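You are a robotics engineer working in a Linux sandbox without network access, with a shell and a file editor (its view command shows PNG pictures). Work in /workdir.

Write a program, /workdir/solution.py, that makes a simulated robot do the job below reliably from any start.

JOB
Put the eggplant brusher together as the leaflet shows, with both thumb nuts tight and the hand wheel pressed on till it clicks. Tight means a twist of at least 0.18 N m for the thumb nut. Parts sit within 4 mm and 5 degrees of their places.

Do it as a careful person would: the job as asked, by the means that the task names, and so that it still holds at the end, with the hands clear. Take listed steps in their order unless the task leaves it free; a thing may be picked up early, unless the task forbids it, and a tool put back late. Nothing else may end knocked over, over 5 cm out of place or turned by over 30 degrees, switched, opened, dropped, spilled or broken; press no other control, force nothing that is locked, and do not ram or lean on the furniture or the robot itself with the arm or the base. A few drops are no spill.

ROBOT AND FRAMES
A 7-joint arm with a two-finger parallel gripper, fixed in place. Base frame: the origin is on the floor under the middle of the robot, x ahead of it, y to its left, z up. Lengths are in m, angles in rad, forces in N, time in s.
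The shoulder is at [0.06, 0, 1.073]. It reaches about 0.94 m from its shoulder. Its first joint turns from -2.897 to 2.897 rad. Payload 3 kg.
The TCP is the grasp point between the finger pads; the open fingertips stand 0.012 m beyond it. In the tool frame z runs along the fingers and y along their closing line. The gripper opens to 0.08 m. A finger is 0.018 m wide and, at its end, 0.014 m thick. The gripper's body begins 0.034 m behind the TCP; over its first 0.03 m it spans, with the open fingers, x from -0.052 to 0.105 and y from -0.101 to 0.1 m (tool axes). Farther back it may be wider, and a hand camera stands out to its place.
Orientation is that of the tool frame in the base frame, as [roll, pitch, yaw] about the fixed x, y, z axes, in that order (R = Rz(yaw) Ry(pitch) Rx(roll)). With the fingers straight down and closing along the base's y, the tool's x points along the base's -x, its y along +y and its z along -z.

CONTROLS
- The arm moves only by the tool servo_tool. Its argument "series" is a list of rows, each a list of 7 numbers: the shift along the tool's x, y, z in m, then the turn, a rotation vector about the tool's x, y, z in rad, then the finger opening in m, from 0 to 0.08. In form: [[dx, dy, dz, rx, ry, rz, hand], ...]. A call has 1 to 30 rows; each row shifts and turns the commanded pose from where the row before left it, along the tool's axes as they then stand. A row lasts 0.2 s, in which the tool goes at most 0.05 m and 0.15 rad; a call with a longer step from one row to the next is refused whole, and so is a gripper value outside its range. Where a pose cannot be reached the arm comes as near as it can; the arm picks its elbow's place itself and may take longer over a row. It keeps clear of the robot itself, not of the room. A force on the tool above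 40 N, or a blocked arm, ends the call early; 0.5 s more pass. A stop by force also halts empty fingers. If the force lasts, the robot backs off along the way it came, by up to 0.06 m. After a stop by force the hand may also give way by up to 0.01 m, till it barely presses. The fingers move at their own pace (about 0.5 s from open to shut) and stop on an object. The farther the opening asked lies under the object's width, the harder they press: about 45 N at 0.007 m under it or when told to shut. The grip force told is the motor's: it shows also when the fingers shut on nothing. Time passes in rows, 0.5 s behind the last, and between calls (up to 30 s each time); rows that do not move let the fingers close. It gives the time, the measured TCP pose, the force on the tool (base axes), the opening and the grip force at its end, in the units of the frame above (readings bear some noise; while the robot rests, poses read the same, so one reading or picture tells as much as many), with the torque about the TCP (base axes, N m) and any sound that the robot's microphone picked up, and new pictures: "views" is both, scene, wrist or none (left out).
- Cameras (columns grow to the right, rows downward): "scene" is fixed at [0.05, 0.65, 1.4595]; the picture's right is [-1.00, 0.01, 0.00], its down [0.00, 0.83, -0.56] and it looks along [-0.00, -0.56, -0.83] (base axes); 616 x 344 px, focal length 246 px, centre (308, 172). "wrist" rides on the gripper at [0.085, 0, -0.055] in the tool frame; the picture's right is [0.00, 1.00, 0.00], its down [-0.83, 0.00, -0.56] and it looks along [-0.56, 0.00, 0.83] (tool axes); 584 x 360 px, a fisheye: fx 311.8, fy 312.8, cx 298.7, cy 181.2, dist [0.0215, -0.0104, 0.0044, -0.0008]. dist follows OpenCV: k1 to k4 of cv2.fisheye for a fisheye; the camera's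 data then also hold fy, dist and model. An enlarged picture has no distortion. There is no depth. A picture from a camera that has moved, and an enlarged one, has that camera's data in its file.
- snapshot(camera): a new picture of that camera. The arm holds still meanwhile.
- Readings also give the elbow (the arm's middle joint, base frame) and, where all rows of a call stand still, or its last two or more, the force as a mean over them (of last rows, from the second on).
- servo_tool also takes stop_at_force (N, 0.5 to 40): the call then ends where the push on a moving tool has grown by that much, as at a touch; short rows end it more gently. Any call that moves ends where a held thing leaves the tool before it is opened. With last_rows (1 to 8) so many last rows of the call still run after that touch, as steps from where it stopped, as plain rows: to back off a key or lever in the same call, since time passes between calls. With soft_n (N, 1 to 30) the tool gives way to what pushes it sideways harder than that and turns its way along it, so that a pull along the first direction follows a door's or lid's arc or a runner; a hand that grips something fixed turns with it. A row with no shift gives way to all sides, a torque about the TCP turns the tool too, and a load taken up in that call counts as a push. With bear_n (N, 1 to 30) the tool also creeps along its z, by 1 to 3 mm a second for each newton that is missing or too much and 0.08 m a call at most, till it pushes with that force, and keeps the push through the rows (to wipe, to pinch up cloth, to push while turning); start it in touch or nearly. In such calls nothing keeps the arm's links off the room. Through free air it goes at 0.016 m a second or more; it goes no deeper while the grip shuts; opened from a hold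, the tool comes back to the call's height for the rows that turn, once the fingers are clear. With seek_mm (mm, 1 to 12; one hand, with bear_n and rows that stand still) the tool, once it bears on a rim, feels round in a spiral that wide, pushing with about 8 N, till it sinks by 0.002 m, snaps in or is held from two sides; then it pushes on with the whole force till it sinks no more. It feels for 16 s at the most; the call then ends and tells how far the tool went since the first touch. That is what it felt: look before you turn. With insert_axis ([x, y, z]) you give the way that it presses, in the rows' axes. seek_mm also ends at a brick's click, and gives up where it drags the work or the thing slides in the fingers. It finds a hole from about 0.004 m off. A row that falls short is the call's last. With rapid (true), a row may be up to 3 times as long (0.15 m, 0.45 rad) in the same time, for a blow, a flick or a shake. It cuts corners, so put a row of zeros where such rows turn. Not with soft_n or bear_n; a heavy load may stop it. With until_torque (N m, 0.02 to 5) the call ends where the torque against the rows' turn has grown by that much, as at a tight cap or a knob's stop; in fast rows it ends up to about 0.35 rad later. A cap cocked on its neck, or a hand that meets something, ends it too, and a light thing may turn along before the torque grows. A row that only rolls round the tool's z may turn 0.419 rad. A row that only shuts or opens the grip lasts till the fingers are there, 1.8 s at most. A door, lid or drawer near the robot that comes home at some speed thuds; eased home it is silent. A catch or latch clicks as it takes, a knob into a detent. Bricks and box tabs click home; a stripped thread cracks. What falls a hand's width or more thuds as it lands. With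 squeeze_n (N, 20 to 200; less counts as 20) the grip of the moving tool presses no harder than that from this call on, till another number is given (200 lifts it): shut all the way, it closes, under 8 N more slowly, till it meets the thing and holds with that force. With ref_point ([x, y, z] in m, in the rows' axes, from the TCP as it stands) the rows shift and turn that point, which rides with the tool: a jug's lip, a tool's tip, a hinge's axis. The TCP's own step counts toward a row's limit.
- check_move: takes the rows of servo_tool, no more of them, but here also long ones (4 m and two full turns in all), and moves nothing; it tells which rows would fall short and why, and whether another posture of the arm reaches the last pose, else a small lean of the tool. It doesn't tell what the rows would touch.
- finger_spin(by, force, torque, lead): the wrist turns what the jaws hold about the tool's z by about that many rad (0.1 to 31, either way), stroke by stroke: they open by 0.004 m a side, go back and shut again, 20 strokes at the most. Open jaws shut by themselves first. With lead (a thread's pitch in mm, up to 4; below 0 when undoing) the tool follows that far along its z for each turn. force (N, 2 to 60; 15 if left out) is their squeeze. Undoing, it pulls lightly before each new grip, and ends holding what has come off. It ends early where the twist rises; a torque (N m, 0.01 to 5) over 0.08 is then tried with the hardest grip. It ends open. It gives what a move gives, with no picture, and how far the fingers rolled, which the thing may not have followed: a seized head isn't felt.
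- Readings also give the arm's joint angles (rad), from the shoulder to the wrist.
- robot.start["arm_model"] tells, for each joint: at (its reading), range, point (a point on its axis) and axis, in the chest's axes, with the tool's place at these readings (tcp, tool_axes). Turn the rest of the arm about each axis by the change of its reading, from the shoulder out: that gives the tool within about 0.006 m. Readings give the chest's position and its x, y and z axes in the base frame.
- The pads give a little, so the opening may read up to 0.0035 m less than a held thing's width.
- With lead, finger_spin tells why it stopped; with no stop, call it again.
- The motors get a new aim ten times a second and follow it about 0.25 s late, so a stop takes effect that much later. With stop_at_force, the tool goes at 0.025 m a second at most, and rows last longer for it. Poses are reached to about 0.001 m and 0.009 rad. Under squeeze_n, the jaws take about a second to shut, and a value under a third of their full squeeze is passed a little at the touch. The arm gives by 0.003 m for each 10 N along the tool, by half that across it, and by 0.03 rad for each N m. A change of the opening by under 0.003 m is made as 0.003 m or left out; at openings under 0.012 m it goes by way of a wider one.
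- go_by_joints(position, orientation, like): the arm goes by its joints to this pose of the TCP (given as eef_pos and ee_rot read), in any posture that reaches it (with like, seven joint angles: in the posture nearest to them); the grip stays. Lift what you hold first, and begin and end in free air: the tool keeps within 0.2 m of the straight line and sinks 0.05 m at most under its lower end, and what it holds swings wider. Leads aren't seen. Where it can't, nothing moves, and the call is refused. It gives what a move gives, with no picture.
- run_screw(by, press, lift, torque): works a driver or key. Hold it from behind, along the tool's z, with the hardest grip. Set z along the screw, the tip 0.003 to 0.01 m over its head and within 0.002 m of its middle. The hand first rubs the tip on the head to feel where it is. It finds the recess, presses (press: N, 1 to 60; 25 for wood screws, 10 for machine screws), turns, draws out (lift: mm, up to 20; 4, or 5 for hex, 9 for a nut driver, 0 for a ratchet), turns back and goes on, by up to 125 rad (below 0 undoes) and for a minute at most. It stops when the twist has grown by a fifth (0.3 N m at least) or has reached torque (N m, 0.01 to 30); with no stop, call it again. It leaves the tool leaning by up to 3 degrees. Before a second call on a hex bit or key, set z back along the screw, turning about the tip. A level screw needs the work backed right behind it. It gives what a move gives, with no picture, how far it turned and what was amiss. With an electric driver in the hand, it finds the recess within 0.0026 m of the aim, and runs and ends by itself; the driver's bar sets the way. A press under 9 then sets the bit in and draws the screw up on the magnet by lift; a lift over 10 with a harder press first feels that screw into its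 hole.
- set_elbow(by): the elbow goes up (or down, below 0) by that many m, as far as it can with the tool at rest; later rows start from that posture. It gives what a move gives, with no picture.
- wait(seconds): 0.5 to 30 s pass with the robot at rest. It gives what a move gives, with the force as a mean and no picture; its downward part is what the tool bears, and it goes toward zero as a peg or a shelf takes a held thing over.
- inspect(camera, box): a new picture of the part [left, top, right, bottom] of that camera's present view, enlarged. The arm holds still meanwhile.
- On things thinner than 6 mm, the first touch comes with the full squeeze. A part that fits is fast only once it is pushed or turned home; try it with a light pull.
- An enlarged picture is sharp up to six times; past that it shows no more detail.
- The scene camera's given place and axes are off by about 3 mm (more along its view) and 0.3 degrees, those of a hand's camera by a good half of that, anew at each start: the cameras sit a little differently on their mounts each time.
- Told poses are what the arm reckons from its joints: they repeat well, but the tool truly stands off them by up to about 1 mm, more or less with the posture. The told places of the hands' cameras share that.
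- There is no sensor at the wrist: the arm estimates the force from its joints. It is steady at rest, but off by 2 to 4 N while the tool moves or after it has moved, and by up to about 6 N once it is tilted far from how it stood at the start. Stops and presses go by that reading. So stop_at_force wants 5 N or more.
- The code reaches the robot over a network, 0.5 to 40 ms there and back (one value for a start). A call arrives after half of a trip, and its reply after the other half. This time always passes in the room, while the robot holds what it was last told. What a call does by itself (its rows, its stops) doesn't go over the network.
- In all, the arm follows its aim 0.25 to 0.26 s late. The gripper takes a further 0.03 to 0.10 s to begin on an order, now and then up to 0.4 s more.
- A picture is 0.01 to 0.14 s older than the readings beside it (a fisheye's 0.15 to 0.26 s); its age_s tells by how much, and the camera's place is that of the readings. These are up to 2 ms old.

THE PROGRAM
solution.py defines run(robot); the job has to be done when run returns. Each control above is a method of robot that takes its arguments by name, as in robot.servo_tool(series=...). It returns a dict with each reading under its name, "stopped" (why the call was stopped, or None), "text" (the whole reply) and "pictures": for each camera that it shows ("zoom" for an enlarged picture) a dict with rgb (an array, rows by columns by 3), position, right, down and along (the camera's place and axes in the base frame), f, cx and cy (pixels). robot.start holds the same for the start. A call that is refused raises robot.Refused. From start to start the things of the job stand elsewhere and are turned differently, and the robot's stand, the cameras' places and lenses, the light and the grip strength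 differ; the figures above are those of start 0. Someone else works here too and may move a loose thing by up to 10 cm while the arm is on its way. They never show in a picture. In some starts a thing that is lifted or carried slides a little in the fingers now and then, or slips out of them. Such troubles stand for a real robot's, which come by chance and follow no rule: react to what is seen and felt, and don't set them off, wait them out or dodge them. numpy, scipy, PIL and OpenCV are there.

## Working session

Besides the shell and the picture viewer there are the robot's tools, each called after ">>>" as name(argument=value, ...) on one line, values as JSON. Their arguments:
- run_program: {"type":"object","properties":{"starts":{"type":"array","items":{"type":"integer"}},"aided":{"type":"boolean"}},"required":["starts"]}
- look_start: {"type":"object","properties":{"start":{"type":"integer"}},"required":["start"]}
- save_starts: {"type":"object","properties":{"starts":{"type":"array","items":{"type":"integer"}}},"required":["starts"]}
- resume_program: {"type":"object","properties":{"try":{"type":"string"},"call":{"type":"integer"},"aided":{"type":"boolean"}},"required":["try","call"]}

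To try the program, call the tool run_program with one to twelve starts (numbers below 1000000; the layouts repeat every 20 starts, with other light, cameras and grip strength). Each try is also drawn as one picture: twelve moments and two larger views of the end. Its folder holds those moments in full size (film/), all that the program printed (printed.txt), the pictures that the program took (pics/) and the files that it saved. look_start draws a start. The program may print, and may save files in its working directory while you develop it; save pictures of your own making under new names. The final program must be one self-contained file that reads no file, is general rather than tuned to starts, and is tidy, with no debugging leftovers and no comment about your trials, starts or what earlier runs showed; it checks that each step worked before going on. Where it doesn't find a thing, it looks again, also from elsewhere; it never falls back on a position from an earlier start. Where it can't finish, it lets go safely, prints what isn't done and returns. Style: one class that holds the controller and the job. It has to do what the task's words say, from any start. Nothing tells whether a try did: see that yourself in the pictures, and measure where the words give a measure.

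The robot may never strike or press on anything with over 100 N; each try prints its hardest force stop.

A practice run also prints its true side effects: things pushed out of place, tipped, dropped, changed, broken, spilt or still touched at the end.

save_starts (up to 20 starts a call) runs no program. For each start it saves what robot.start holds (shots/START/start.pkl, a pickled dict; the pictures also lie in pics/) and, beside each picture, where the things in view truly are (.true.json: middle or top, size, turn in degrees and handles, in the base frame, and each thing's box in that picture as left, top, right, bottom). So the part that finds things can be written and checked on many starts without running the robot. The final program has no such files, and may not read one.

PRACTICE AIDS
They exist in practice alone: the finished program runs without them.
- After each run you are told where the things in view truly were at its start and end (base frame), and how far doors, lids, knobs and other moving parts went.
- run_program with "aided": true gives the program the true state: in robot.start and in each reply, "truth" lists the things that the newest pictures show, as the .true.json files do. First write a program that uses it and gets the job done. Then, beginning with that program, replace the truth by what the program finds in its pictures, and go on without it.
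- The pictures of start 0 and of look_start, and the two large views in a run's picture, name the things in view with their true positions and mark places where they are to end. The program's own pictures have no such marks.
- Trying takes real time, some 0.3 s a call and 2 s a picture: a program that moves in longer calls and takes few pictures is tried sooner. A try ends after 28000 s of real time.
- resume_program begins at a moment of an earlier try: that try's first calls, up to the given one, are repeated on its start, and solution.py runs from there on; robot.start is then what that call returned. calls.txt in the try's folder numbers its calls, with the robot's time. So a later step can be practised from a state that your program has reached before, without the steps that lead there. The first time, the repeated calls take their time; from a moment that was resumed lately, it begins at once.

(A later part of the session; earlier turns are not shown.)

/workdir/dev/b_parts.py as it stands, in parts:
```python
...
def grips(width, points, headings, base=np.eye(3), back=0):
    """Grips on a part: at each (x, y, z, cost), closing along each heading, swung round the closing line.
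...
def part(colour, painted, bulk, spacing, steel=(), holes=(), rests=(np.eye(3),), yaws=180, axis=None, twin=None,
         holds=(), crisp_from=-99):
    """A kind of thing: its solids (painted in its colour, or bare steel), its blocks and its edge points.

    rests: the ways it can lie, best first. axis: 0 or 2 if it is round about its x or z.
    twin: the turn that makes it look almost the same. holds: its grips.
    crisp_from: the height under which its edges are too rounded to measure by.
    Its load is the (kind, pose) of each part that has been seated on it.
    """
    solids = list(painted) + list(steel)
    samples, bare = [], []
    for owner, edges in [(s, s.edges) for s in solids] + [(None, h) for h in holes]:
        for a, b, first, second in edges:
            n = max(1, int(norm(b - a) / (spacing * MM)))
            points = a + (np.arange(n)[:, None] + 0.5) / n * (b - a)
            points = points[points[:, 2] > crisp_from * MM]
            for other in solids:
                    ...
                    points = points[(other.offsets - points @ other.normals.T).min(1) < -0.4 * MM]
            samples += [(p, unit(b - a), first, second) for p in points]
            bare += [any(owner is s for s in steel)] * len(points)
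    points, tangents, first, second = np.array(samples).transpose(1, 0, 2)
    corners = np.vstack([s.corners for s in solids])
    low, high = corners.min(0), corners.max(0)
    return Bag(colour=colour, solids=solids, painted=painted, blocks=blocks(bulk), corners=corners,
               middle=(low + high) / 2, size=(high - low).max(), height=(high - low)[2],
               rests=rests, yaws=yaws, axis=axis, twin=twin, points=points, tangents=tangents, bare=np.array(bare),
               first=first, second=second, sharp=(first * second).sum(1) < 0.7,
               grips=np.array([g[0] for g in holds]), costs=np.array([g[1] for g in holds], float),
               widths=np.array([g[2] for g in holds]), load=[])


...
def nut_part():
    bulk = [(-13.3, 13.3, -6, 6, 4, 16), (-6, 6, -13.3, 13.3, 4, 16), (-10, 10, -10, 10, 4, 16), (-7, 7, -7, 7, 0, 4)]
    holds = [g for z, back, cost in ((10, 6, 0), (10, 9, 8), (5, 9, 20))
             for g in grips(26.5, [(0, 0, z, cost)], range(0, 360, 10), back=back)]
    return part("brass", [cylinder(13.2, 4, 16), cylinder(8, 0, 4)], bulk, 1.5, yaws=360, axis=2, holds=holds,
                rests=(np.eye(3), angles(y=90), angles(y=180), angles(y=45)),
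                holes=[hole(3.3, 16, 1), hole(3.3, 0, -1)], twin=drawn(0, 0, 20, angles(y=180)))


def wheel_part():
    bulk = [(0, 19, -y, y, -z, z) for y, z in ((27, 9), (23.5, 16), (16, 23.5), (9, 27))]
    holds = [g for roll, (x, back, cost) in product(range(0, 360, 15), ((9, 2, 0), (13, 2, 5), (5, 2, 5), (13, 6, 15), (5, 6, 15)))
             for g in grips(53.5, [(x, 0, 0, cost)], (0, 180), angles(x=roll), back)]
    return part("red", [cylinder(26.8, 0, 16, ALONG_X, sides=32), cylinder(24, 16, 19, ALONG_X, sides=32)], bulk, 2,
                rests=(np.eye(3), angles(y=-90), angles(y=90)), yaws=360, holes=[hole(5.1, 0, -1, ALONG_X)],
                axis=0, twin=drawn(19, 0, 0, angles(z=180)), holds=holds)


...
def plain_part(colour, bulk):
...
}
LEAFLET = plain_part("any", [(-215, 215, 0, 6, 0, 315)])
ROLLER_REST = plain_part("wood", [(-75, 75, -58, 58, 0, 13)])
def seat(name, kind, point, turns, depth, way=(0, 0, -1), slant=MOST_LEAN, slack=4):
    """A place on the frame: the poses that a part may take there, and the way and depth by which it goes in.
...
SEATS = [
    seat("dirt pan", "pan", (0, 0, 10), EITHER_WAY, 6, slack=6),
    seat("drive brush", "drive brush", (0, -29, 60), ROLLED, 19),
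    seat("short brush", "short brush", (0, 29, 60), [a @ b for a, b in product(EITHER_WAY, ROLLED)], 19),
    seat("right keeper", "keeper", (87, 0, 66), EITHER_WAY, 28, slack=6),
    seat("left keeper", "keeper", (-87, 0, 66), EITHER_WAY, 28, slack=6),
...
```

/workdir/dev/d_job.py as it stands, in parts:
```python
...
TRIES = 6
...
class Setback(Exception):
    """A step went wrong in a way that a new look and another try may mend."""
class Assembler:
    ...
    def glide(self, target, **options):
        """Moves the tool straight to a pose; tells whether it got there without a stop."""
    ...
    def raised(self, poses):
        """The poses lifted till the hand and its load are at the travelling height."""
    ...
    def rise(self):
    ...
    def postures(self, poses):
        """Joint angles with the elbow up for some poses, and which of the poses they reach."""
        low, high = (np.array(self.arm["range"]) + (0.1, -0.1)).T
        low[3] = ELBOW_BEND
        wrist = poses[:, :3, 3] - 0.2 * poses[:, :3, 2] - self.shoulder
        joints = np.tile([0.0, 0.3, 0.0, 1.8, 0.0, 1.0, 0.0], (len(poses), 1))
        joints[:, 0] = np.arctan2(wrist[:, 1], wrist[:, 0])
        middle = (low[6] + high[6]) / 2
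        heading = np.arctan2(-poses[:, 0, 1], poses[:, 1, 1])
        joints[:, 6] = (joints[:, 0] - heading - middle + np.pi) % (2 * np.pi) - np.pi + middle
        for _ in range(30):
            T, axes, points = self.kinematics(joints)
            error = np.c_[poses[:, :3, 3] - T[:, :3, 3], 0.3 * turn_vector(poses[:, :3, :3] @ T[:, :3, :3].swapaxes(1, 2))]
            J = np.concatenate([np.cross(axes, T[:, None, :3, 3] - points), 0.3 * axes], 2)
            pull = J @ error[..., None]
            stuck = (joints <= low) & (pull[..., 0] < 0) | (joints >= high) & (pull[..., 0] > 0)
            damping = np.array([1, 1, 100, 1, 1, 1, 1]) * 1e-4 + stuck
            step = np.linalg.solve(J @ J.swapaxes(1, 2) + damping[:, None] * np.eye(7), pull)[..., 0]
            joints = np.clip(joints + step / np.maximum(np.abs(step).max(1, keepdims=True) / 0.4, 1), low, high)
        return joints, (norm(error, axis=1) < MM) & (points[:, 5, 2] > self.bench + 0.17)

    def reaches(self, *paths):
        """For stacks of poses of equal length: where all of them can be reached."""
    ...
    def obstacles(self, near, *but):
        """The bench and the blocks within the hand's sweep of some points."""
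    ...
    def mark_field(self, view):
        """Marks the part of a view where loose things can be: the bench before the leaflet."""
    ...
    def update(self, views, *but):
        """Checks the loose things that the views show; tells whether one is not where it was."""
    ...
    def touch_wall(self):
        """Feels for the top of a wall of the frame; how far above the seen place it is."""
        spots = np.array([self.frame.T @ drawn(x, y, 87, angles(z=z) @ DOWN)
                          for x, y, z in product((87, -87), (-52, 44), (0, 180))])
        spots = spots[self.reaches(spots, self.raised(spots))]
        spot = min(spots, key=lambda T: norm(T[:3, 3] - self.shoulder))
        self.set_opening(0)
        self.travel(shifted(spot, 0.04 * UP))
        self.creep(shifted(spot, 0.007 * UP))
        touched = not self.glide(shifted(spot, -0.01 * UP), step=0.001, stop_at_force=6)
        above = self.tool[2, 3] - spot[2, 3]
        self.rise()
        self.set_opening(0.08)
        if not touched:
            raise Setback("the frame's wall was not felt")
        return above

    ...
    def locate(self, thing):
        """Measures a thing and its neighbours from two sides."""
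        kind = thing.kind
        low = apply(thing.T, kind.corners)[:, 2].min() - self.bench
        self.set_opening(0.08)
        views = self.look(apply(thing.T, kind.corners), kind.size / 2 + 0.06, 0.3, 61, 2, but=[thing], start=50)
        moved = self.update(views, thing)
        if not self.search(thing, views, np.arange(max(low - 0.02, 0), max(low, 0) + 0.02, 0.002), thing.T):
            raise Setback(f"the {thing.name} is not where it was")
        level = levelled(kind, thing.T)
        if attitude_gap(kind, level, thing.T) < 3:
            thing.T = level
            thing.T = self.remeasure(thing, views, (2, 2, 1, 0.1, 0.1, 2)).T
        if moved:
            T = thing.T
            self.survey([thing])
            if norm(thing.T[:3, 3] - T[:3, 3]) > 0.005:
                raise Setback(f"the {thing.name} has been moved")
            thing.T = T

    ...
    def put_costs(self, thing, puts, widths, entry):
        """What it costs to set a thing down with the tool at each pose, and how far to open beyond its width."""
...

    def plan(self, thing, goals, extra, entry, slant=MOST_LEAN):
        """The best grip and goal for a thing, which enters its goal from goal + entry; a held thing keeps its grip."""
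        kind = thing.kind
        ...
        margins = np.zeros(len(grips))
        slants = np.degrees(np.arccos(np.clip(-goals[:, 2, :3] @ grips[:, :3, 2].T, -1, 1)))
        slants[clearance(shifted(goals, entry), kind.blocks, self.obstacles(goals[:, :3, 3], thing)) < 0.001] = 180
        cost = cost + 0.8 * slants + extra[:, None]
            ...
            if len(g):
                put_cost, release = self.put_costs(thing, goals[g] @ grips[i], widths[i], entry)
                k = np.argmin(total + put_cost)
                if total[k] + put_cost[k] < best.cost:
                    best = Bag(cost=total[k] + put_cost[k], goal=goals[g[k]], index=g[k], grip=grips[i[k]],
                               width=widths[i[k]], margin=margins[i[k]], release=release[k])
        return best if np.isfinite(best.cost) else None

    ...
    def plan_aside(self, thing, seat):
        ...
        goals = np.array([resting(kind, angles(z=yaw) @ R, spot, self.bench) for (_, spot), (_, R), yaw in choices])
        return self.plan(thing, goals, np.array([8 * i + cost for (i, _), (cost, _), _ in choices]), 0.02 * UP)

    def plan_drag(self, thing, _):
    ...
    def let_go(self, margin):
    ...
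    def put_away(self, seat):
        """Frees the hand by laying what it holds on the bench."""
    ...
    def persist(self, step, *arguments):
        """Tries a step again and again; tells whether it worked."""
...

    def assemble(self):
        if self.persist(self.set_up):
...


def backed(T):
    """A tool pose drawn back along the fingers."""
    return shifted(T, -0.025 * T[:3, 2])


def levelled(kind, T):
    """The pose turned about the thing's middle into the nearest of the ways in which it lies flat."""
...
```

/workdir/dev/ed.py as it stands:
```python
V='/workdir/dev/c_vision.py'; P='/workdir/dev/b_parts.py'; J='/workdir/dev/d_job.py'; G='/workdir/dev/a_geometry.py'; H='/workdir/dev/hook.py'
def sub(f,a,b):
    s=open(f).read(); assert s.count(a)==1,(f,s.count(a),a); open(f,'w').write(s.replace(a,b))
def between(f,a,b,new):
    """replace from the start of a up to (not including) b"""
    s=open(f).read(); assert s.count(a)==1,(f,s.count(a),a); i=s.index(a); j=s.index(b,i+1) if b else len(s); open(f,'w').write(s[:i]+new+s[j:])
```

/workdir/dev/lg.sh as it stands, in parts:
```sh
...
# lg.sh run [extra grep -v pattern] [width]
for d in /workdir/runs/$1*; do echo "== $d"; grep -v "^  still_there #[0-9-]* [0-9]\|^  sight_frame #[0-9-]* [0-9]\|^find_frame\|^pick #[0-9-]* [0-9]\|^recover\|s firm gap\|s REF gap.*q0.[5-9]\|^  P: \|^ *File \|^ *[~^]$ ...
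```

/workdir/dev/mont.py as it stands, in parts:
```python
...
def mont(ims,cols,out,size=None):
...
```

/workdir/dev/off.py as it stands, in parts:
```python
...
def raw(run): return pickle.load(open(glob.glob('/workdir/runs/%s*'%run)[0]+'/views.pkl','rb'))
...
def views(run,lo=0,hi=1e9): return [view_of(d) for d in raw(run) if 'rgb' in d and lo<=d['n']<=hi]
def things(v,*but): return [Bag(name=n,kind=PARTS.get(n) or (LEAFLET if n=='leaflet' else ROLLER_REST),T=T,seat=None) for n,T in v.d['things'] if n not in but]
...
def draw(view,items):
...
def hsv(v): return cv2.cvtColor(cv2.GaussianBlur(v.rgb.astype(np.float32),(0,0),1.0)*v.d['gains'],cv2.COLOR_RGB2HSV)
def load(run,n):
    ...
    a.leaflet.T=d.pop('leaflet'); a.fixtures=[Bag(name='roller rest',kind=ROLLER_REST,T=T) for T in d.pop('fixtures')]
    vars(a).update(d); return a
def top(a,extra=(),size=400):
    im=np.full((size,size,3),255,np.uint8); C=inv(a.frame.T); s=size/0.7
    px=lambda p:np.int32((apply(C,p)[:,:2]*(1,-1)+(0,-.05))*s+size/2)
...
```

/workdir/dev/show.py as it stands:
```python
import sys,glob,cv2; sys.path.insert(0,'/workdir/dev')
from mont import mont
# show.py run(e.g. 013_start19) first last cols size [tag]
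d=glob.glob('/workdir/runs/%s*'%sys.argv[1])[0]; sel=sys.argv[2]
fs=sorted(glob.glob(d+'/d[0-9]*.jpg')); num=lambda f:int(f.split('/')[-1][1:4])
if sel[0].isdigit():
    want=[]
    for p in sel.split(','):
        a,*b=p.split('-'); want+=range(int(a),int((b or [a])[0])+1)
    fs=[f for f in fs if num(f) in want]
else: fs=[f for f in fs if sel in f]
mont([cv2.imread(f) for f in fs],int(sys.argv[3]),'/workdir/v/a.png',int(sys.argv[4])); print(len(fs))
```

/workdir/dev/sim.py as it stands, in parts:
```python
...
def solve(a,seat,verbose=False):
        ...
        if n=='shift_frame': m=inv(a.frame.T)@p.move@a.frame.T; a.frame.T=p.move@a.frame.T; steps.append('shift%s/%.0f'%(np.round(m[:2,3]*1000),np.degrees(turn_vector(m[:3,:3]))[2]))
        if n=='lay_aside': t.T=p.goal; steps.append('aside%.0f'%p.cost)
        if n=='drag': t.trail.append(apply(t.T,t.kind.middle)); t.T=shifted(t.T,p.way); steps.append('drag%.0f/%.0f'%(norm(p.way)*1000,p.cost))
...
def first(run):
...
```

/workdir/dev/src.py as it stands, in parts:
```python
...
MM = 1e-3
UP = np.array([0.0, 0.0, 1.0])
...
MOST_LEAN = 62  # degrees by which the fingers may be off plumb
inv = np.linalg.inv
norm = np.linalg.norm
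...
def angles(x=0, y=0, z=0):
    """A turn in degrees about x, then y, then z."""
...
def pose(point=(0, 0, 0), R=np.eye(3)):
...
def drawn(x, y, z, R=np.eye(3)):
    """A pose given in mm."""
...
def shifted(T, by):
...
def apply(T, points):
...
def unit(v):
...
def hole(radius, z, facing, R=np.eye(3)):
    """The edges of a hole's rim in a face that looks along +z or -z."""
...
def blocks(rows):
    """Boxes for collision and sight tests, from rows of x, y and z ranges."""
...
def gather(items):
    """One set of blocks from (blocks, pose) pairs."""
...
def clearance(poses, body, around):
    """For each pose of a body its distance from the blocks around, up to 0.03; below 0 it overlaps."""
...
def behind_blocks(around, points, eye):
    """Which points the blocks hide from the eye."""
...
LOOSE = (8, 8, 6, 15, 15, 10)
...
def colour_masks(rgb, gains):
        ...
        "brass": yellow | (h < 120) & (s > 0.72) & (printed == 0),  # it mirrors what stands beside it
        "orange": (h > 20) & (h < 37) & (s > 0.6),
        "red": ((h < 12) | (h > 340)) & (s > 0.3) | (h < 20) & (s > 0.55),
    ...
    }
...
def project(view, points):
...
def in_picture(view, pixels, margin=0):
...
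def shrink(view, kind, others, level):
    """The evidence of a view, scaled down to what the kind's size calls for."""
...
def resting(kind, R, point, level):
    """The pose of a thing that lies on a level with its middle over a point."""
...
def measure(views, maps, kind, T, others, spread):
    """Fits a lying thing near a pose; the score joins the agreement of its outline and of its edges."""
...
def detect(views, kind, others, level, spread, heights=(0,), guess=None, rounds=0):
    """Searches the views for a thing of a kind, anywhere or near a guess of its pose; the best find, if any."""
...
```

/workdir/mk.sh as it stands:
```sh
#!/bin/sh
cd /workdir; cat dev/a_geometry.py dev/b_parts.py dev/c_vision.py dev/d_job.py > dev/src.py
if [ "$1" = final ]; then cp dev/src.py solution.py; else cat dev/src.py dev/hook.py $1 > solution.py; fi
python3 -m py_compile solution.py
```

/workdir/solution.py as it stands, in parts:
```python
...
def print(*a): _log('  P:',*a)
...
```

View /workdir/v/a.png

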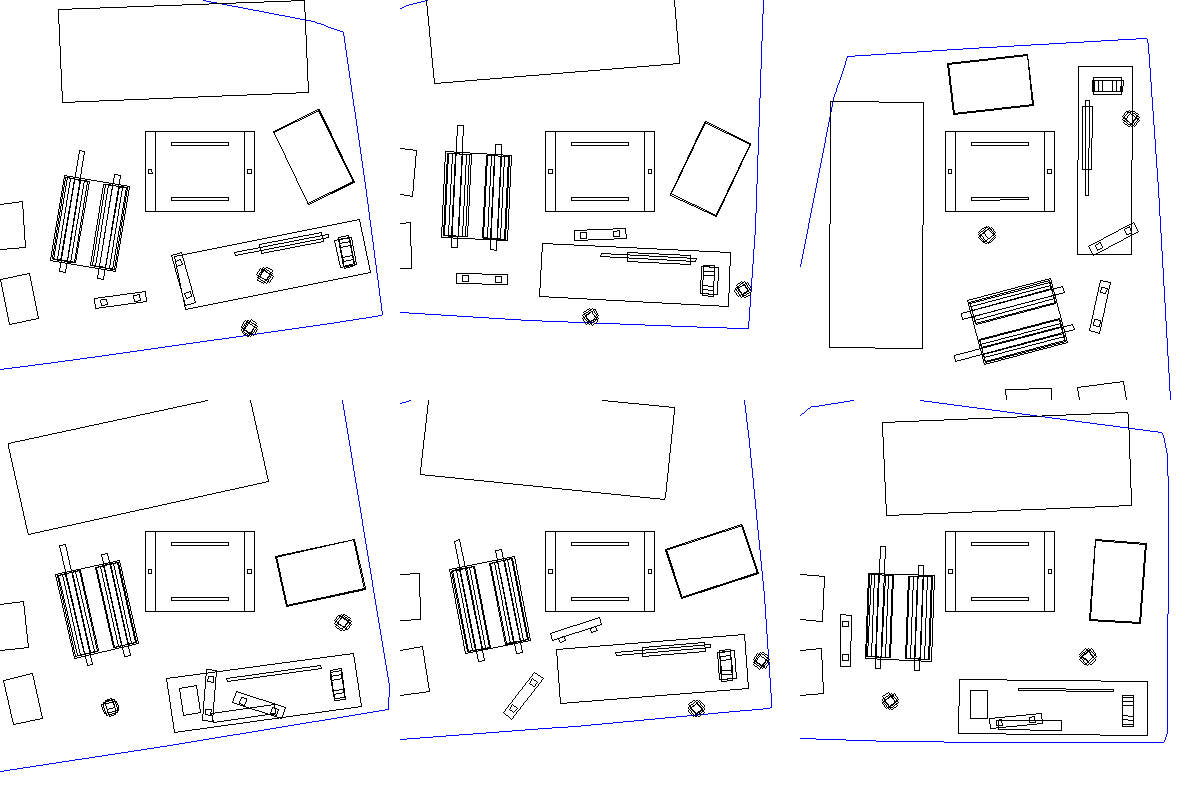

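```bash
cd /workdir && ls runs/025_start224 | grep -v "^d[0-9]" | head -30; grep -n "def take_note" -A8 runs/025_start224/solution.py 2>/dev/null; cat > /tmp/t.py <<'EOF'
exec(open('/workdir/dev/off.py').read())
for run in ('025_start224','025_start226'):
  for d in raw(run):
    if 50<d['n']<95: print(run[-3:],d['n'],[n[:3] for n,T in d['things']])
EOF
python3 /tmp/t.py; python3 dev/show.py 025_start224 1-9 3 400
```

```text
calls.txt
film
film.png
log.txt
pics
printed.txt
solution.py
state_123.pkl
state_164.pkl
state_205.pkl
state_271.pkl
state_373.pkl
state_476.pkl
state_578.pkl
state_680.pkl
state_82.pkl
views.pkl
1122:    def take_note(self, thing, views):
1123-        """What a newly found thing tells about its surroundings."""
1124-        if thing is self.board:
1125-            if self.guard.T is not None and apply(inv(thing.T), self.guard.T[:3, 3])[1] < 0:
1126-                thing.T = thing.T @ pose(R=angles(z=180))
1127-            back = thing.T[:3, 1] * np.sign(thing.T[:3, 1] @ (thing.T[:3, 3] - self.shoulder))
1128-            edge = find_leaflet(views, self.centre, back)
1129-            if edge is not None:
1130-                self.leaflet.T = edge @ pose(R=angles(x=-30))
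224 58 ['fra']
224 61 ['fra']
224 64 ['fra']
224 67 ['fra', 'boa', 'whe', 'dri', 'sho', 'pan', 'kee', 'kee', 'nut', 'nut', 'pac', 'pac', 'rol', 'lea']
224 70 ['fra', 'boa', 'whe', 'dri', 'sho', 'pan', 'kee', 'kee', 'nut', 'nut', 'pac', 'pac', 'rol', 'lea']
224 73 ['fra', 'boa', 'whe', 'dri', 'sho', 'pan', 'kee', 'kee', 'nut', 'nut', 'pac', 'pac', 'rol', 'lea']
224 76 ['fra', 'boa', 'whe', 'dri', 'sho', 'pan', 'kee', 'kee', 'nut', 'nut', 'pac', 'pac', 'rol', 'lea']
224 79 ['fra', 'boa', 'whe', 'dri', 'sho', 'pan', 'kee', 'kee', 'nut', 'nut', 'pac', 'pac', 'rol', 'lea']
224 82 ['fra', 'boa', 'whe', 'dri', 'sho', 'pan', 'kee', 'kee', 'nut', 'nut', 'pac', 'pac', 'rol', 'lea']
224 86 ['fra', 'gua', 'boa', 'whe', 'dri', 'sho', 'pan', 'kee', 'kee', 'nut', 'nut', 'pac', 'pac', 'rol', 'lea']
224 89 ['fra', 'gua', 'boa', 'whe', 'dri', 'sho', 'pan', 'kee', 'kee', 'nut', 'nut', 'pac', 'pac', 'rol', 'lea']
224 94 ['fra', 'gua', 'boa', 'whe', 'dri', 'sho', 'pan', 'kee', 'kee', 'nut', 'nut', 'pac', 'pac', 'rol', 'lea']
226 51 ['fra', 'gua', 'boa', 'whe', 'dri', 'sho', 'pan', 'kee', 'kee', 'nut', 'nut', 'pac', 'pac', 'rol', 'lea']
226 56 ['fra', 'gua', 'boa', 'whe', 'dri', 'sho', 'pan', 'kee', 'kee', 'nut', 'nut', 'pac', 'pac', 'rol', 'lea']
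226 60 ['fra', 'gua', 'boa', 'whe', 'dri', 'sho', 'pan', 'kee', 'kee', 'nut', 'nut', 'pac', 'pac', 'rol', 'lea']
226 64 ['fra', 'gua', 'boa', 'whe', 'dri', 'sho', 'kee', 'kee', 'nut', 'nut', 'pac', 'pac', 'rol', 'lea']
226 67 ['fra', 'gua', 'boa', 'whe', 'dri', 'sho', 'kee', 'kee', 'nut', 'nut', 'pac', 'pac', 'rol', 'lea']
226 69 ['fra', 'gua', 'boa', 'whe', 'dri', 'sho', 'kee', 'kee', 'nut', 'nut', 'pac', 'pac', 'rol', 'lea']
226 73 ['fra', 'gua', 'boa', 'whe', 'dri', 'sho', 'kee', 'kee', 'nut', 'nut', 'pac', 'pac', 'rol', 'lea']
226 82 ['fra', 'gua', 'boa', 'whe', 'dri', 'sho', 'pan', 'kee', 'kee', 'nut', 'nut', 'pac', 'pac', 'rol', 'lea']
226 85 ['fra', 'gua', 'boa', 'whe', 'dri', 'sho', 'pan', 'kee', 'kee', 'nut', 'nut', 'pac', 'pac', 'rol', 'lea']
226 89 ['fra', 'gua', 'boa', 'whe', 'dri', 'sho', 'pan', 'kee', 'kee', 'nut', 'nut', 'pac', 'pac', 'rol', 'lea']
226 92 ['fra', 'gua', 'boa', 'whe', 'dri', 'sho', 'pan', 'kee', 'kee', 'nut', 'nut', 'pac', 'pac', 'rol', 'lea']
9
```

View /workdir/v/a.png

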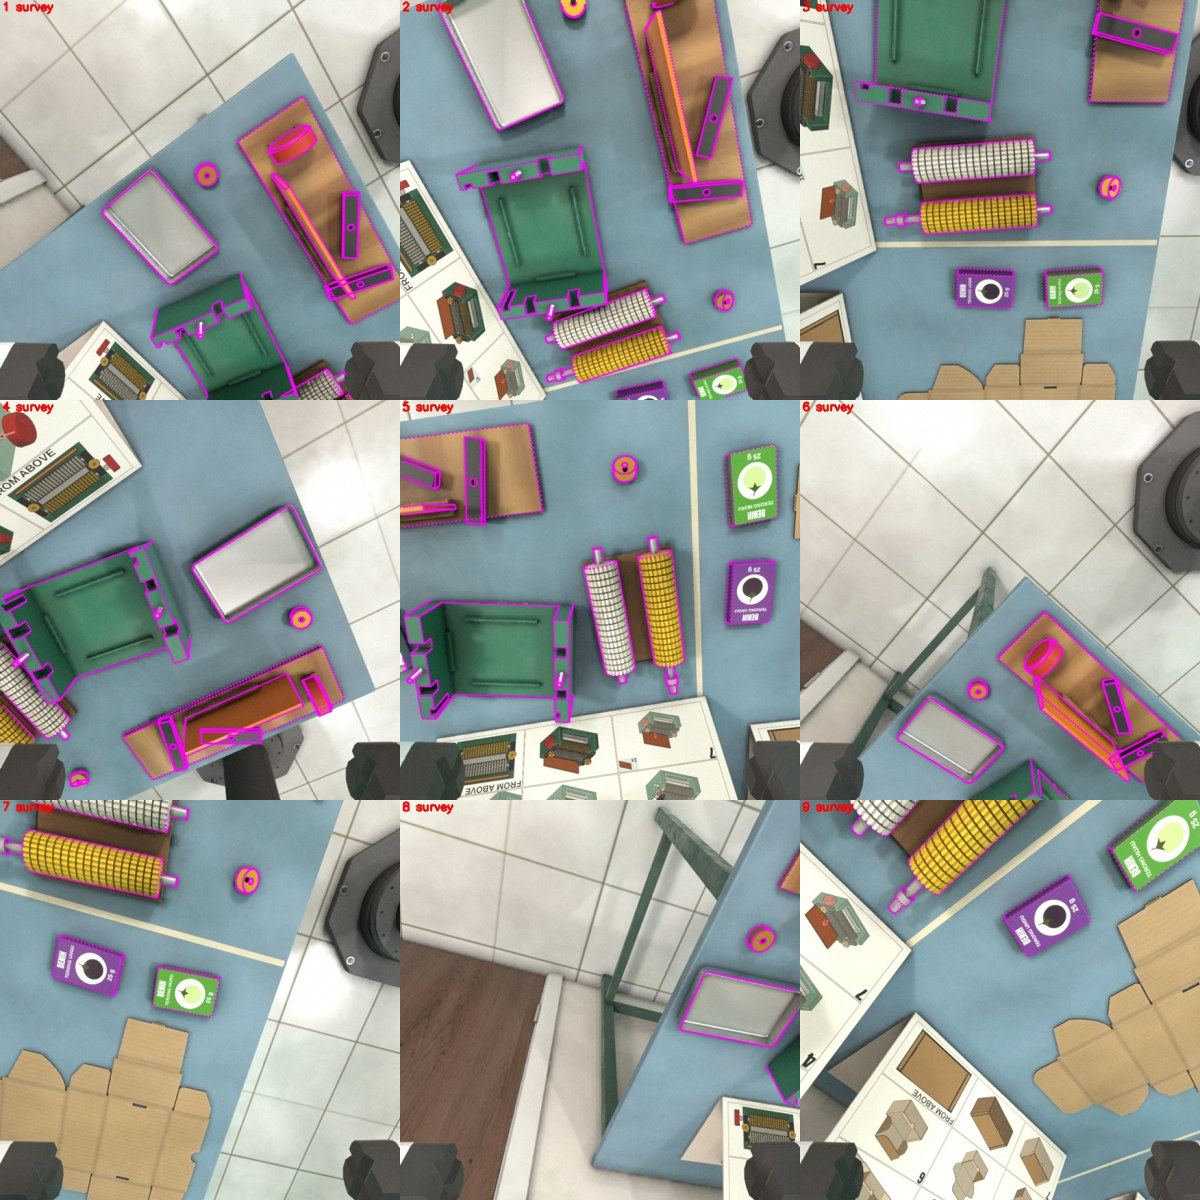

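```bash
cd /workdir && cat > /tmp/t.py <<'EOF'
exec(open('/workdir/dev/sim.py').read().split("if __name__")[0])
ims=[]
for s in range(221,227):
    run='025_start%d'%s; a=first(run); n0=min(int(f.split('_')[-1][:-4]) for f in glob.glob('/workdir/runs/%s/state_*'%run))
    vs=[v for v in views(run,0,n0) if len(v.d['things'])==1 and v.d['outline'] is not None][-3:]
    G=a.guard.T; kind=a.guard.kind; others=[a.frame]
    for v in vs: a.mark_field(v)
    maps=[shrink(v,kind,others,a.bench) for v in vs]
    f=detect(vs,kind,others,a.bench,LOOSE,np.arange(0,.021,.004))
    m=measure(vs,maps,kind,G,others,LOOSE)
    print(s,len(vs),f and 'score %.2f f%.2f q%.2f'%(f.score,f.filled,f.quality),'| at truth: %.2f f%.2f q%.2f seen %.2f'%(m.score,m.filled,m.quality,m.seen))
    if s in(224,226):
        for v in vs:
            im=draw(v,[]); im[v.masks['orange']]=(255,0,255); ims.append(im)
mont(ims,3,'/workdir/v/a.png',400)
EOF
python3 /tmp/t.py
```

```text
221 3 score 0.89 f0.70 q0.97 | at truth: 0.89 f0.71 q0.97 seen 1.98
222 3 score 0.84 f0.70 q0.88 | at truth: 0.83 f0.69 q0.87 seen 2.11
223 3 score 0.84 f0.68 q0.91 | at truth: 0.85 f0.68 q0.91 seen 2.40
224 3 None | at truth: 0.36 f-0.12 q0.73 seen 2.00
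225 3 score 0.86 f0.67 q0.95 | at truth: 0.86 f0.67 q0.95 seen 2.03
226 3 None | at truth: 0.88 f0.67 q0.98 seen 1.88
```

View /workdir/v/a.png

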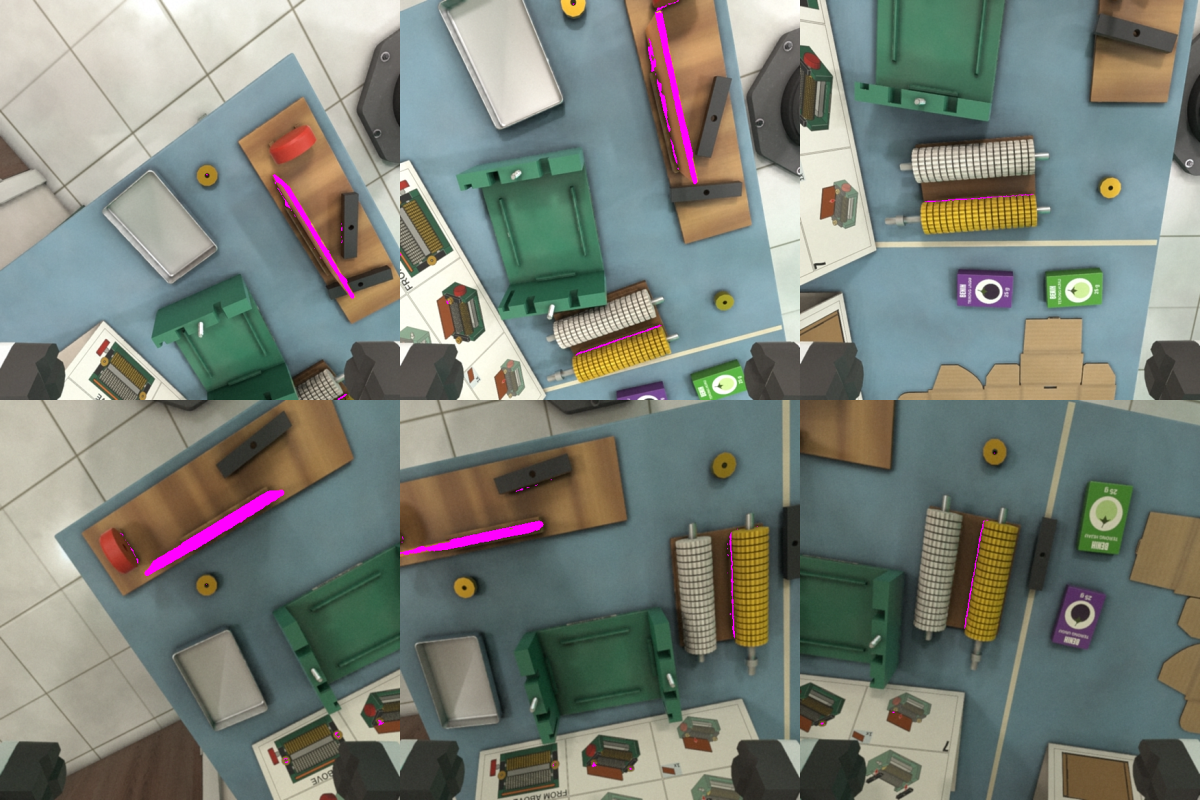

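```bash
cd /workdir && cat > /tmp/t.py <<'EOF'
exec(open('/workdir/dev/sim.py').read().split("if __name__")[0])
for s in range(221,227):
    run='025_start%d'%s; a=first(run); n0=min(int(f.split('_')[-1][:-4]) for f in glob.glob('/workdir/runs/%s/state_*'%run))
    G=a.guard.T; B=a.board.T
    out={'face':[],'wood':[]}
    for v in views(run,n0-35,n0+330):
        if v.d['held']: continue
        H=hsv(v); eye=v.T[:3,3]; ar=gather([(t.kind.blocks,t.T) for t in things(v,'guard','board')]+[(v.near,np.eye(4))])
        side=np.sign(apply(inv(G),eye)[1]); graze=abs(unit(apply(inv(G),eye)-(0,0,.05))[1])
        P=apply(G,np.array([(x,side*.003,z) for x in np.linspace(-.07,.07,15) for z in np.linspace(.03,.075,6)]))
        if graze<.12: continue
        px=project(v,P); ok=in_picture(v,px)&~behind_blocks(ar,P,eye); u,w=np.round(px[ok]).astype(int).T
        if ok.sum()>20: out['face'].append((side*np.sign(G[:3,1]@(a.frame.T-G)[:3,3]),np.median(H[w,u],0),v.masks['orange'][w,u].mean()))
    for sd in(1,-1):
        f=[x for x in out['face'] if x[0]==sd]
        if f: print(s,'toward frame' if sd>0 else 'toward robot',len(f),'hsv lo',np.round(np.min([x[1] for x in f],0),2),'hi',np.round(np.max([x[1] for x in f],0),2),'mask',np.round(sorted(x[2] for x in f)[:4],2))
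EOF
python3 /tmp/t.py
```

```text
221 toward frame 2 hsv lo [21.85  0.75  0.42] hi [22.02  0.77  0.46] mask [1. 1.]
221 toward robot 3 hsv lo [24.45  0.71  0.65] hi [25.18  0.79  0.74] mask [1. 1. 1.]
222 toward frame 5 hsv lo [21.16  0.72  0.51] hi [22.56  0.77  0.56] mask [0.94 1.   1.   1.  ]
222 toward robot 6 hsv lo [24.3  0.7  0.6] hi [26.19  0.77  1.01] mask [1. 1. 1. 1.]
223 toward frame 7 hsv lo [17.66  0.49  0.34] hi [21.87  0.75  0.44] mask [0.   0.   0.   0.47]
223 toward robot 8 hsv lo [24.17  0.69  0.57] hi [25.44  0.81  0.68] mask [1. 1. 1. 1.]
224 toward frame 18 hsv lo [17.45  0.52  0.45] hi [21.34  0.75  0.59] mask [0.   0.01 0.02 0.04]
224 toward robot 17 hsv lo [24.93  0.72  0.63] hi [26.33  0.84  0.77] mask [1. 1. 1. 1.]
225 toward frame 5 hsv lo [21.93  0.74  0.39] hi [22.63  0.77  0.48] mask [0.98 1.   1.   1.  ]
225 toward robot 5 hsv lo [23.97  0.71  0.6 ] hi [25.39  0.84  0.71] mask [1. 1. 1. 1.]
226 toward frame 7 hsv lo [19.72  0.61  0.36] hi [22.41  0.79  0.43] mask [0.36 0.65 0.84 0.97]
226 toward robot 2 hsv lo [24.95  0.76  0.6 ] hi [25.41  0.79  0.67] mask [1. 1.]
```

```bash
cd /workdir && cat > /tmp/t.py <<'EOF'
exec(open('/workdir/dev/sim.py').read().split("if __name__")[0])
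ims=[]
for s in (223,224,226):
    run='025_start%d'%s; a=first(run); n0=min(int(f.split('_')[-1][:-4]) for f in glob.glob('/workdir/runs/%s/state_*'%run))
    G=a.guard.T; c=[]
    for v in views(run,n0-35,n0+330):
        if v.d['held']: continue
        H=hsv(v); eye=v.T[:3,3]; ar=gather([(t.kind.blocks,t.T) for t in things(v,'guard','board')]+[(v.near,np.eye(4))])
        side=np.sign(apply(inv(G),eye)[1]); graze=abs(unit(apply(inv(G),eye)-(0,0,.05))[1])
        P=apply(G,np.array([(x,side*.003,z) for x in np.linspace(-.07,.07,15) for z in np.linspace(.03,.075,6)]))
        px=project(v,P); ok=in_picture(v,px)&~behind_blocks(ar,P,eye); u,w=np.round(px[ok]).astype(int).T
        if ok.sum()>30 and graze>.1: c.append((v.masks['orange'][w,u].mean(),graze,np.median(H[w,u],0),v,H))
    c.sort(key=lambda x:x[0]); print(s,[(round(x[0],1),round(x[1],2),np.round(x[2],2).tolist()) for x in c[:5]])
    for _,_,_,v,H in c[:2]:
        h,sa,va=cv2.split(H); im=draw(v,[]); ims.append(im.copy()); im[(h>16)&(h<22)&(sa>.47)]=(255,255,0); im[v.masks['orange']]=(255,0,255); ims.append(im)
mont(ims,4,'/workdir/v/a.png',300)
EOF
python3 /tmp/t.py
```

```text
223 [(np.float64(0.0), np.float64(0.13), [17.65999984741211, 0.49000000953674316, 0.4300000071525574]), (np.float64(0.0), np.float64(0.16), [19.25, 0.5199999809265137, 0.4399999976158142]), (np.float64(0.0), np.float64(0.14), [18.979999542236328, 0.49000000953674316, 0.4399999976158142]), (np.float64(0.5), np.float64(0.27), [20.0, 0.6100000143051147, 0.3799999952316284]), (np.float64(0.9), np.float64(0.49), [20.959999084472656, 0.699999988079071, 0.3799999952316284])]
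224 [(np.float64(0.0), np.float64(0.1), [16.6299991607666, 0.47999998927116394, 0.5799999833106995]), (np.float64(0.0), np.float64(0.14), [17.450000762939453, 0.5199999809265137, 0.5899999737739563]), (np.float64(0.0), np.float64(0.16), [17.969999313354492, 0.5400000214576721, 0.5600000023841858]), (np.float64(0.0), np.float64(0.18), [18.520000457763672, 0.5600000023841858, 0.550000011920929]), (np.float64(0.0), np.float64(0.24), [18.06999969482422, 0.6000000238418579, 0.5199999809265137])]
226 [(np.float64(0.4), np.float64(0.19), [19.719999313354492, 0.6100000143051147, 0.41999998688697815]), (np.float64(0.7), np.float64(0.29), [20.3700008392334, 0.6800000071525574, 0.4000000059604645]), (np.float64(0.8), np.float64(0.36), [20.8799991607666, 0.7200000286102295, 0.36000001430511475]), (np.float64(1.0), np.float64(0.77), [22.40999984741211, 0.7900000214576721, 0.3700000047683716]), (np.float64(1.0), np.float64(0.58), [22.239999771118164, 0.7799999713897705, 0.38999998569488525])]
```

View /workdir/v/a.png

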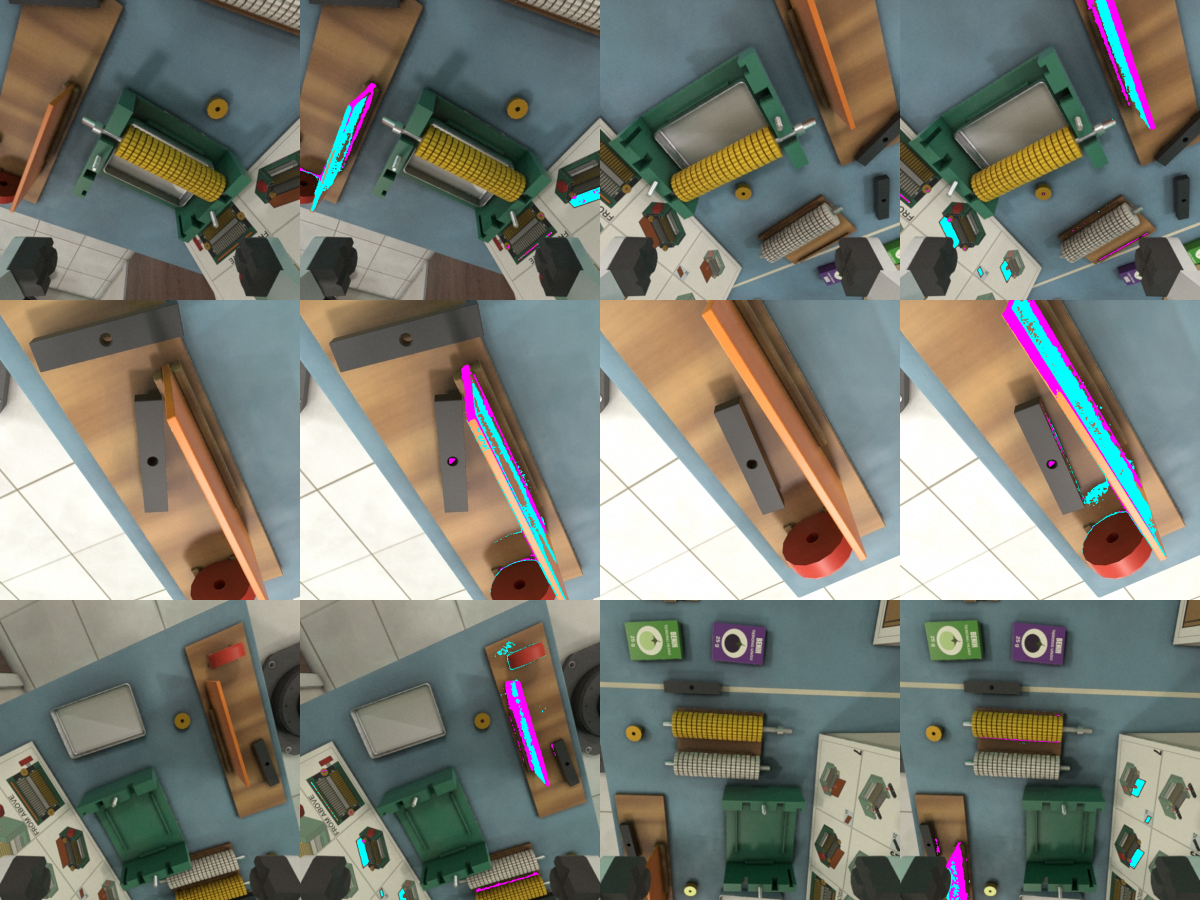

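```bash
cd /workdir && cat > /tmp/e.py <<'EOF'
exec(open('/workdir/dev/ed.py').read())
sub(V,'''"orange": (h > 20) & (h < 37) & (s > 0.6),''','''"orange": (h > 20) & (h < 37) & (s > 0.6) | (h > 15) & (h < 22) & (s > 0.45),''')
sub(J,'''            if self.guard.T is not None and apply(inv(thing.T), self.guard.T[:3, 3])[1] < 0:
''','''            holder = self.centre if self.guard.T is None else self.guard.T[:3, 3]
            if apply(inv(thing.T), holder)[1] < 0:
''')
sub('/workdir/dev/off.py',"    vars(a).update(d); return a","    vars(a).update(d)\n    if apply(inv(a.board.T),a.centre)[1]<0: a.board.T=a.board.T@pose(R=angles(z=180))\n    return a")
EOF
python3 /tmp/e.py; (python3 dev/sim.py 025_start224 025_start226 | cut -c1-300; timeout 500 python3 dev/sim2.py 1 keeper 30 | tail -12 | cut -c1-200) > /tmp/o1 2>&1 & (timeout 250 python3 dev/sim2.py 1 nut 30 | tail -12| cut -c1-200; timeout 250 python3 dev/sim2.py 1 wheel 20 | tail -12| cut -c1-200) > /tmp/o2 2>&1; wait; cat /tmp/o1 /tmp/o2
```

```text
025_start224 ['ok10', 'ok2', 'ok33', 'ok6', 'drag140/-5 ok19', 'ok13', 'ok57', 'ok16', 'shift[ 11. -19.]/6 ok0'] 9s
025_start226 ['ok10', 'ok2', 'ok23', 'ok8', 'ok40', 'ok10', 'aside23 ok0', 'ok16', 'ok0'] 7s
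224 rest 4 [-176.   42.] yaw 30 r 0.82 drag125/57 drag20/35 drag20/38 drag20/42 drag20/46 drag50/46 drag80/40 drag110/-11 LOOP
226 rest 4 [-119.   52.] yaw 82 r 0.70 STUCK
keeper [0 9 8 8 4 0 0 0 0 1]
224 rest 2 [  46. -137.] yaw 86 r 0.61 drag35/-16 aside420 aside420 aside420 aside420 aside420 aside420 aside420 LOOP
226 rest 1 [160.  -1.] yaw 148 r 0.71 drag50/-39 aside158 aside150 aside150 aside150 aside150 aside150 aside150 LOOP
222 rest 2 [181.  60.] yaw -58 r 0.70 aside420 aside420 aside420 aside420 aside420 aside420 aside420 aside420 LOOP
224 rest 1 [-109. -151.] yaw 14 r 0.62 aside150 aside150 aside150 aside150 aside150 aside150 aside150 aside150 LOOP
226 rest 2 [ 232. -172.] yaw 38 r 0.60 aside420 aside420 aside420 aside420 aside420 aside420 aside420 aside420 LOOP
225 rest 2 [-144.   46.] yaw 162 r 0.73 aside453 aside420 aside420 aside420 aside420 aside420 aside420 aside420 LOOP
221 rest 0 [137.  33.] yaw 56 r 0.82 STUCK
225 rest 1 [209.   1.] yaw -40 r 0.74 aside150 aside150 aside150 aside150 aside150 aside150 aside150 aside150 LOOP
226 rest 1 [ 143. -126.] yaw 141 r 0.59 drag50/-39 aside150 aside150 aside150 aside150 aside150 aside150 aside150 LOOP
225 rest 1 [-175.   89.] yaw -76 r 0.77 aside172 aside150 aside150 aside150 aside150 aside150 aside150 aside150 LOOP
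225 rest 1 [237. -20.] yaw 29 r 0.74 aside150 aside150 aside150 aside150 aside150 aside150 aside150 aside150 LOOP
223 rest 1 [-96. -93.] yaw -153 r 0.83 aside251 aside150 aside150 aside150 aside150 aside150 aside150 aside150 LOOP
wheel [0 6 5 3 6]
```

```bash
cd /workdir && cat > /tmp/e.py <<'EOF'
exec(open('/workdir/dev/ed.py').read())
sub(J,'''        return joints, (norm(error, axis=1) < MM) & (points[:, 5, 2] > self.bench + 0.17)
''','''        fine = norm(error, axis=1) < MM
        deep = fine & (points[:, 5, 2] < self.bench + 0.17)
        if deep.any():
            wrists = np.array([pose(point) for point in points[deep, 5]])
            fine[deep] = clearance(wrists, WRIST, self.obstacles(points[deep, 5])) > 0
        return joints, fine
''')
sub(P,'''LEAFLET = plain_part(''','''WRIST = blocks([(-80, 80, -80, 80, -75, 75)])
LEAFLET = plain_part(''')
between(J,'    def plan(self, thing, goals','        kind = thing.kind','''    def plan(self, thing, goals, extra, entry, slant=MOST_LEAN, tip=0):
        """The best grip and goal for a thing, which enters its goal from goal + entry; a held thing keeps its grip.

        tip: the thing is let go this many degrees off its goal, swung round the closing line, and settles by itself.
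        """
''')
sub(J,'''        slants = np.degrees(np.arccos(np.clip(-goals[:, 2, :3] @ grips[:, :3, 2].T, -1, 1)))
''','''        tipped = grips @ pose(R=angles(y=tip))
        slants = np.degrees(np.arccos(np.clip(-goals[:, 2, :3] @ tipped[:, :3, 2].T, -1, 1)))
''')
sub(J,"self.put_costs(thing, goals[g] @ grips[i], widths[i], entry)","self.put_costs(thing, goals[g] @ tipped[i], widths[i], entry)")
sub(J,'''                    best = Bag(cost=total[k] + put_cost[k], goal=goals[g[k]], index=g[k], grip=grips[i[k]],
                               width=widths[i[k]], margin=margins[i[k]], release=release[k])
''','''                    g, i = g[k], i[k]
                    best = Bag(cost=total[k] + put_cost[k], goal=goals[g] @ tipped[i] @ inv(grips[i]), index=g,
                               grip=grips[i], width=widths[i], margin=margins[i], release=release[k])
''')
sub(J,'''        return self.plan(thing, goals, np.array([8 * i + cost for (i, _), (cost, _), _ in choices]), 0.02 * UP)
''','''        costs = np.array([8 * i + cost for (i, _), (cost, _), _ in choices])
        best = self.plan(thing, goals, costs, 0.02 * UP)
        if best and best.cost > 150:
            tipped = [self.plan(thing, goals, costs + 30, 0.02 * UP, tip=tip) for tip in {kind.steady, -kind.steady}]
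            best = min(filter(None, [best] + tipped), key=lambda plan: plan.cost)
            best.goal = shifted(best.goal, (self.bench - apply(best.goal, kind.corners)[:, 2].min()) * UP)
        return best
''')
sub(P,"         holds=(), crisp_from=-99):","         holds=(), crisp_from=-99, steady=0):")
sub(P,"    crisp_from: the height under which its edges are too rounded to measure by.\n","    crisp_from: the height under which its edges are too rounded to measure by.\n    steady: from how many degrees of tilt it falls back onto its rest.\n")
sub(P,"rests=rests, yaws=yaws, axis=axis, twin=twin, points","rests=rests, steady=steady, yaws=yaws, axis=axis, twin=twin, points")
sub(P,'''holes=[hole(3.3, 16, 1), hole(3.3, 0, -1)], twin''','''steady=15, holes=[hole(3.3, 16, 1), hole(3.3, 0, -1)], twin''')
sub(P,'''axis=0, twin=drawn(19, 0, 0, angles(z=180)), holds=holds)''','''axis=0, twin=drawn(19, 0, 0, angles(z=180)), holds=holds, steady=8)''')
sub('/workdir/dev/sim.py',"t.T=p.goal;","t.T=resting(t.kind,levelled(t.kind,p.goal)[:3,:3],apply(p.goal,t.kind.middle),a.bench);")
EOF
python3 /tmp/e.py; (timeout 550 python3 dev/sim2.py 1 nut 30 | tail -12 | cut -c1-150) > /tmp/o1 2>&1 & (timeout 550 python3 dev/sim2.py 1 wheel 24 | tail -12| cut -c1-150) > /tmp/o2 2>&1; wait; cat /tmp/o1 /tmp/o2
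```

```text
225 rest 1 [209.   1.] yaw -40 r 0.74 aside150 aside150 aside150 aside150 aside150 aside150 aside150 aside150 LOOP
226 rest 1 [ 143. -126.] yaw 141 r 0.59 drag50/-39 aside150 aside150 aside150 aside150 aside150 aside150 aside150 LOOP
225 rest 1 [237. -20.] yaw 29 r 0.74 aside150 aside150 aside150 aside150 aside150 aside150 aside150 aside150 LOOP
223 rest 1 [-96. -93.] yaw -153 r 0.83 aside251 aside150 aside150 aside150 aside150 aside150 aside150 aside150 LOOP
224 rest 2 [244.  23.] yaw -87 r 0.79 aside259 aside150 aside150 aside150 aside150 aside150 aside150 aside150 LOOP
224 rest 0 [-3. 91.] yaw -113 r 0.84 STUCK
221 rest 1 [175. -26.] yaw 73 r 0.77 drag20/1 aside150 aside150 aside150 aside150 aside150 aside150 aside150 LOOP
222 rest 1 [-227. -164.] yaw -159 r 0.41 aside150 aside150 aside150 aside150 aside150 aside150 aside150 aside150 LOOP
221 rest 1 [-24.  86.] yaw 126 r 0.85 STUCK
224 rest 2 [-239. -182.] yaw -86 r 0.64 aside259 aside150 aside150 aside150 aside150 aside150 aside150 aside150 LOOP
221 rest 2 [-201.   17.] yaw 17 r 0.80 aside269 aside150 aside150 aside150 aside150 aside150 aside150 aside150 LOOP
nut [ 0  4  4  3  1  0  0  0  0 18]
222 rest 2 [  -7. -100.] yaw -3 r 0.48 drag20/29 drag20/63 drag50/61 drag65/8 ok106
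wheel [0 7 6 6 4 1]
```

```bash
cd /workdir && sed -i 's/if best and best.cost > 150:/if best and best.cost > 140 and kind.steady:/; s/for tip in {kind.steady, -kind.steady}\]/for tip in (kind.steady, -kind.steady)]/' dev/d_job.py; (timeout 550 python3 dev/sim2.py 1 nut 30 | tail -12 | cut -c1-150) > /tmp/o1 2>&1 & (timeout 550 python3 dev/sim2.py 2 pan 12 | tail -12| cut -c1-150;timeout 250 python3 dev/sim2.py 2 "short brush" 12 | tail -12| cut -c1-150) > /tmp/o2 2>&1; wait; cat /tmp/o1 /tmp/o2
```

```text
224 rest 2 [  46. -137.] yaw 86 r 0.61 drag35/-16 aside420 aside259 aside99 ok0
221 rest 0 [137.  33.] yaw 56 r 0.82 STUCK
224 rest 0 [-3. 91.] yaw -113 r 0.84 STUCK
221 rest 1 [-24.  86.] yaw 126 r 0.85 STUCK
nut [ 0  4  7 14  4  1]
pan [ 0 11  1]
short brush [ 0 11  1]
```

```bash
cd /workdir && cat > /tmp/e.py <<'EOF'
exec(open('/workdir/dev/ed.py').read())
between(J,'    def assemble(self):','\n\ndef backed','''    def clear_away(self):
        """Lays down what may still be held, in the end just where it is, and lifts the hand clear."""
        if self.held and self.tries < TRIES - 2:
            self.put_away(next(seat for seat in SEATS if seat.kind is self.held.kind))
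        elif self.held:
            self.glide(shifted(self.aim, (self.bench - self.aim[2, 3]) * UP), step=0.005, stop_at_force=6)
            self.let_go(0.008)
        self.aim = self.tool
        self.rise()

    def assemble(self):
        remaining = list(SEATS)
        if self.persist(self.set_up):
            while remaining and self.persist(self.fit_part, remaining[0]):
                print(f"The {remaining.pop(0).name} is in place.")
        self.persist(self.clear_away)
        print("Not done: " + ", ".join(seat.name for seat in remaining) if remaining else "The brusher is assembled.")
''')
sub(J,'''        spots = spots[self.reaches(spots, self.raised(spots))]
''','''        spots = spots[self.reaches(spots, self.raised(spots))]
        if not len(spots):
            raise Setback("the frame is out of reach")
''')
EOF
python3 /tmp/e.py; sed -i 's/|^find_frame/|^find_frame\\|^  P: The /' dev/lg.sh; cat dev/lg.sh; ./mk.sh
```

```text
#!/bin/sh
# lg.sh run [extra grep -v pattern] [width]
for d in /workdir/runs/$1*; do echo "== $d"; grep -v "^  still_there #[0-9-]* [0-9]\|^  sight_frame #[0-9-]* [0-9]\|^find_frame\|^  P: The \|^pick #[0-9-]* [0-9]\|^recover\|s firm gap\|s REF gap.*q0.[5-9]\|^  P: \|^ *File \|^ *[~^]${2:+\\|$2}" $d/log.txt | sed 's/ [0-9.]*s / /; s/  */ /g' | cut -c1-${3:-200}; done
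```

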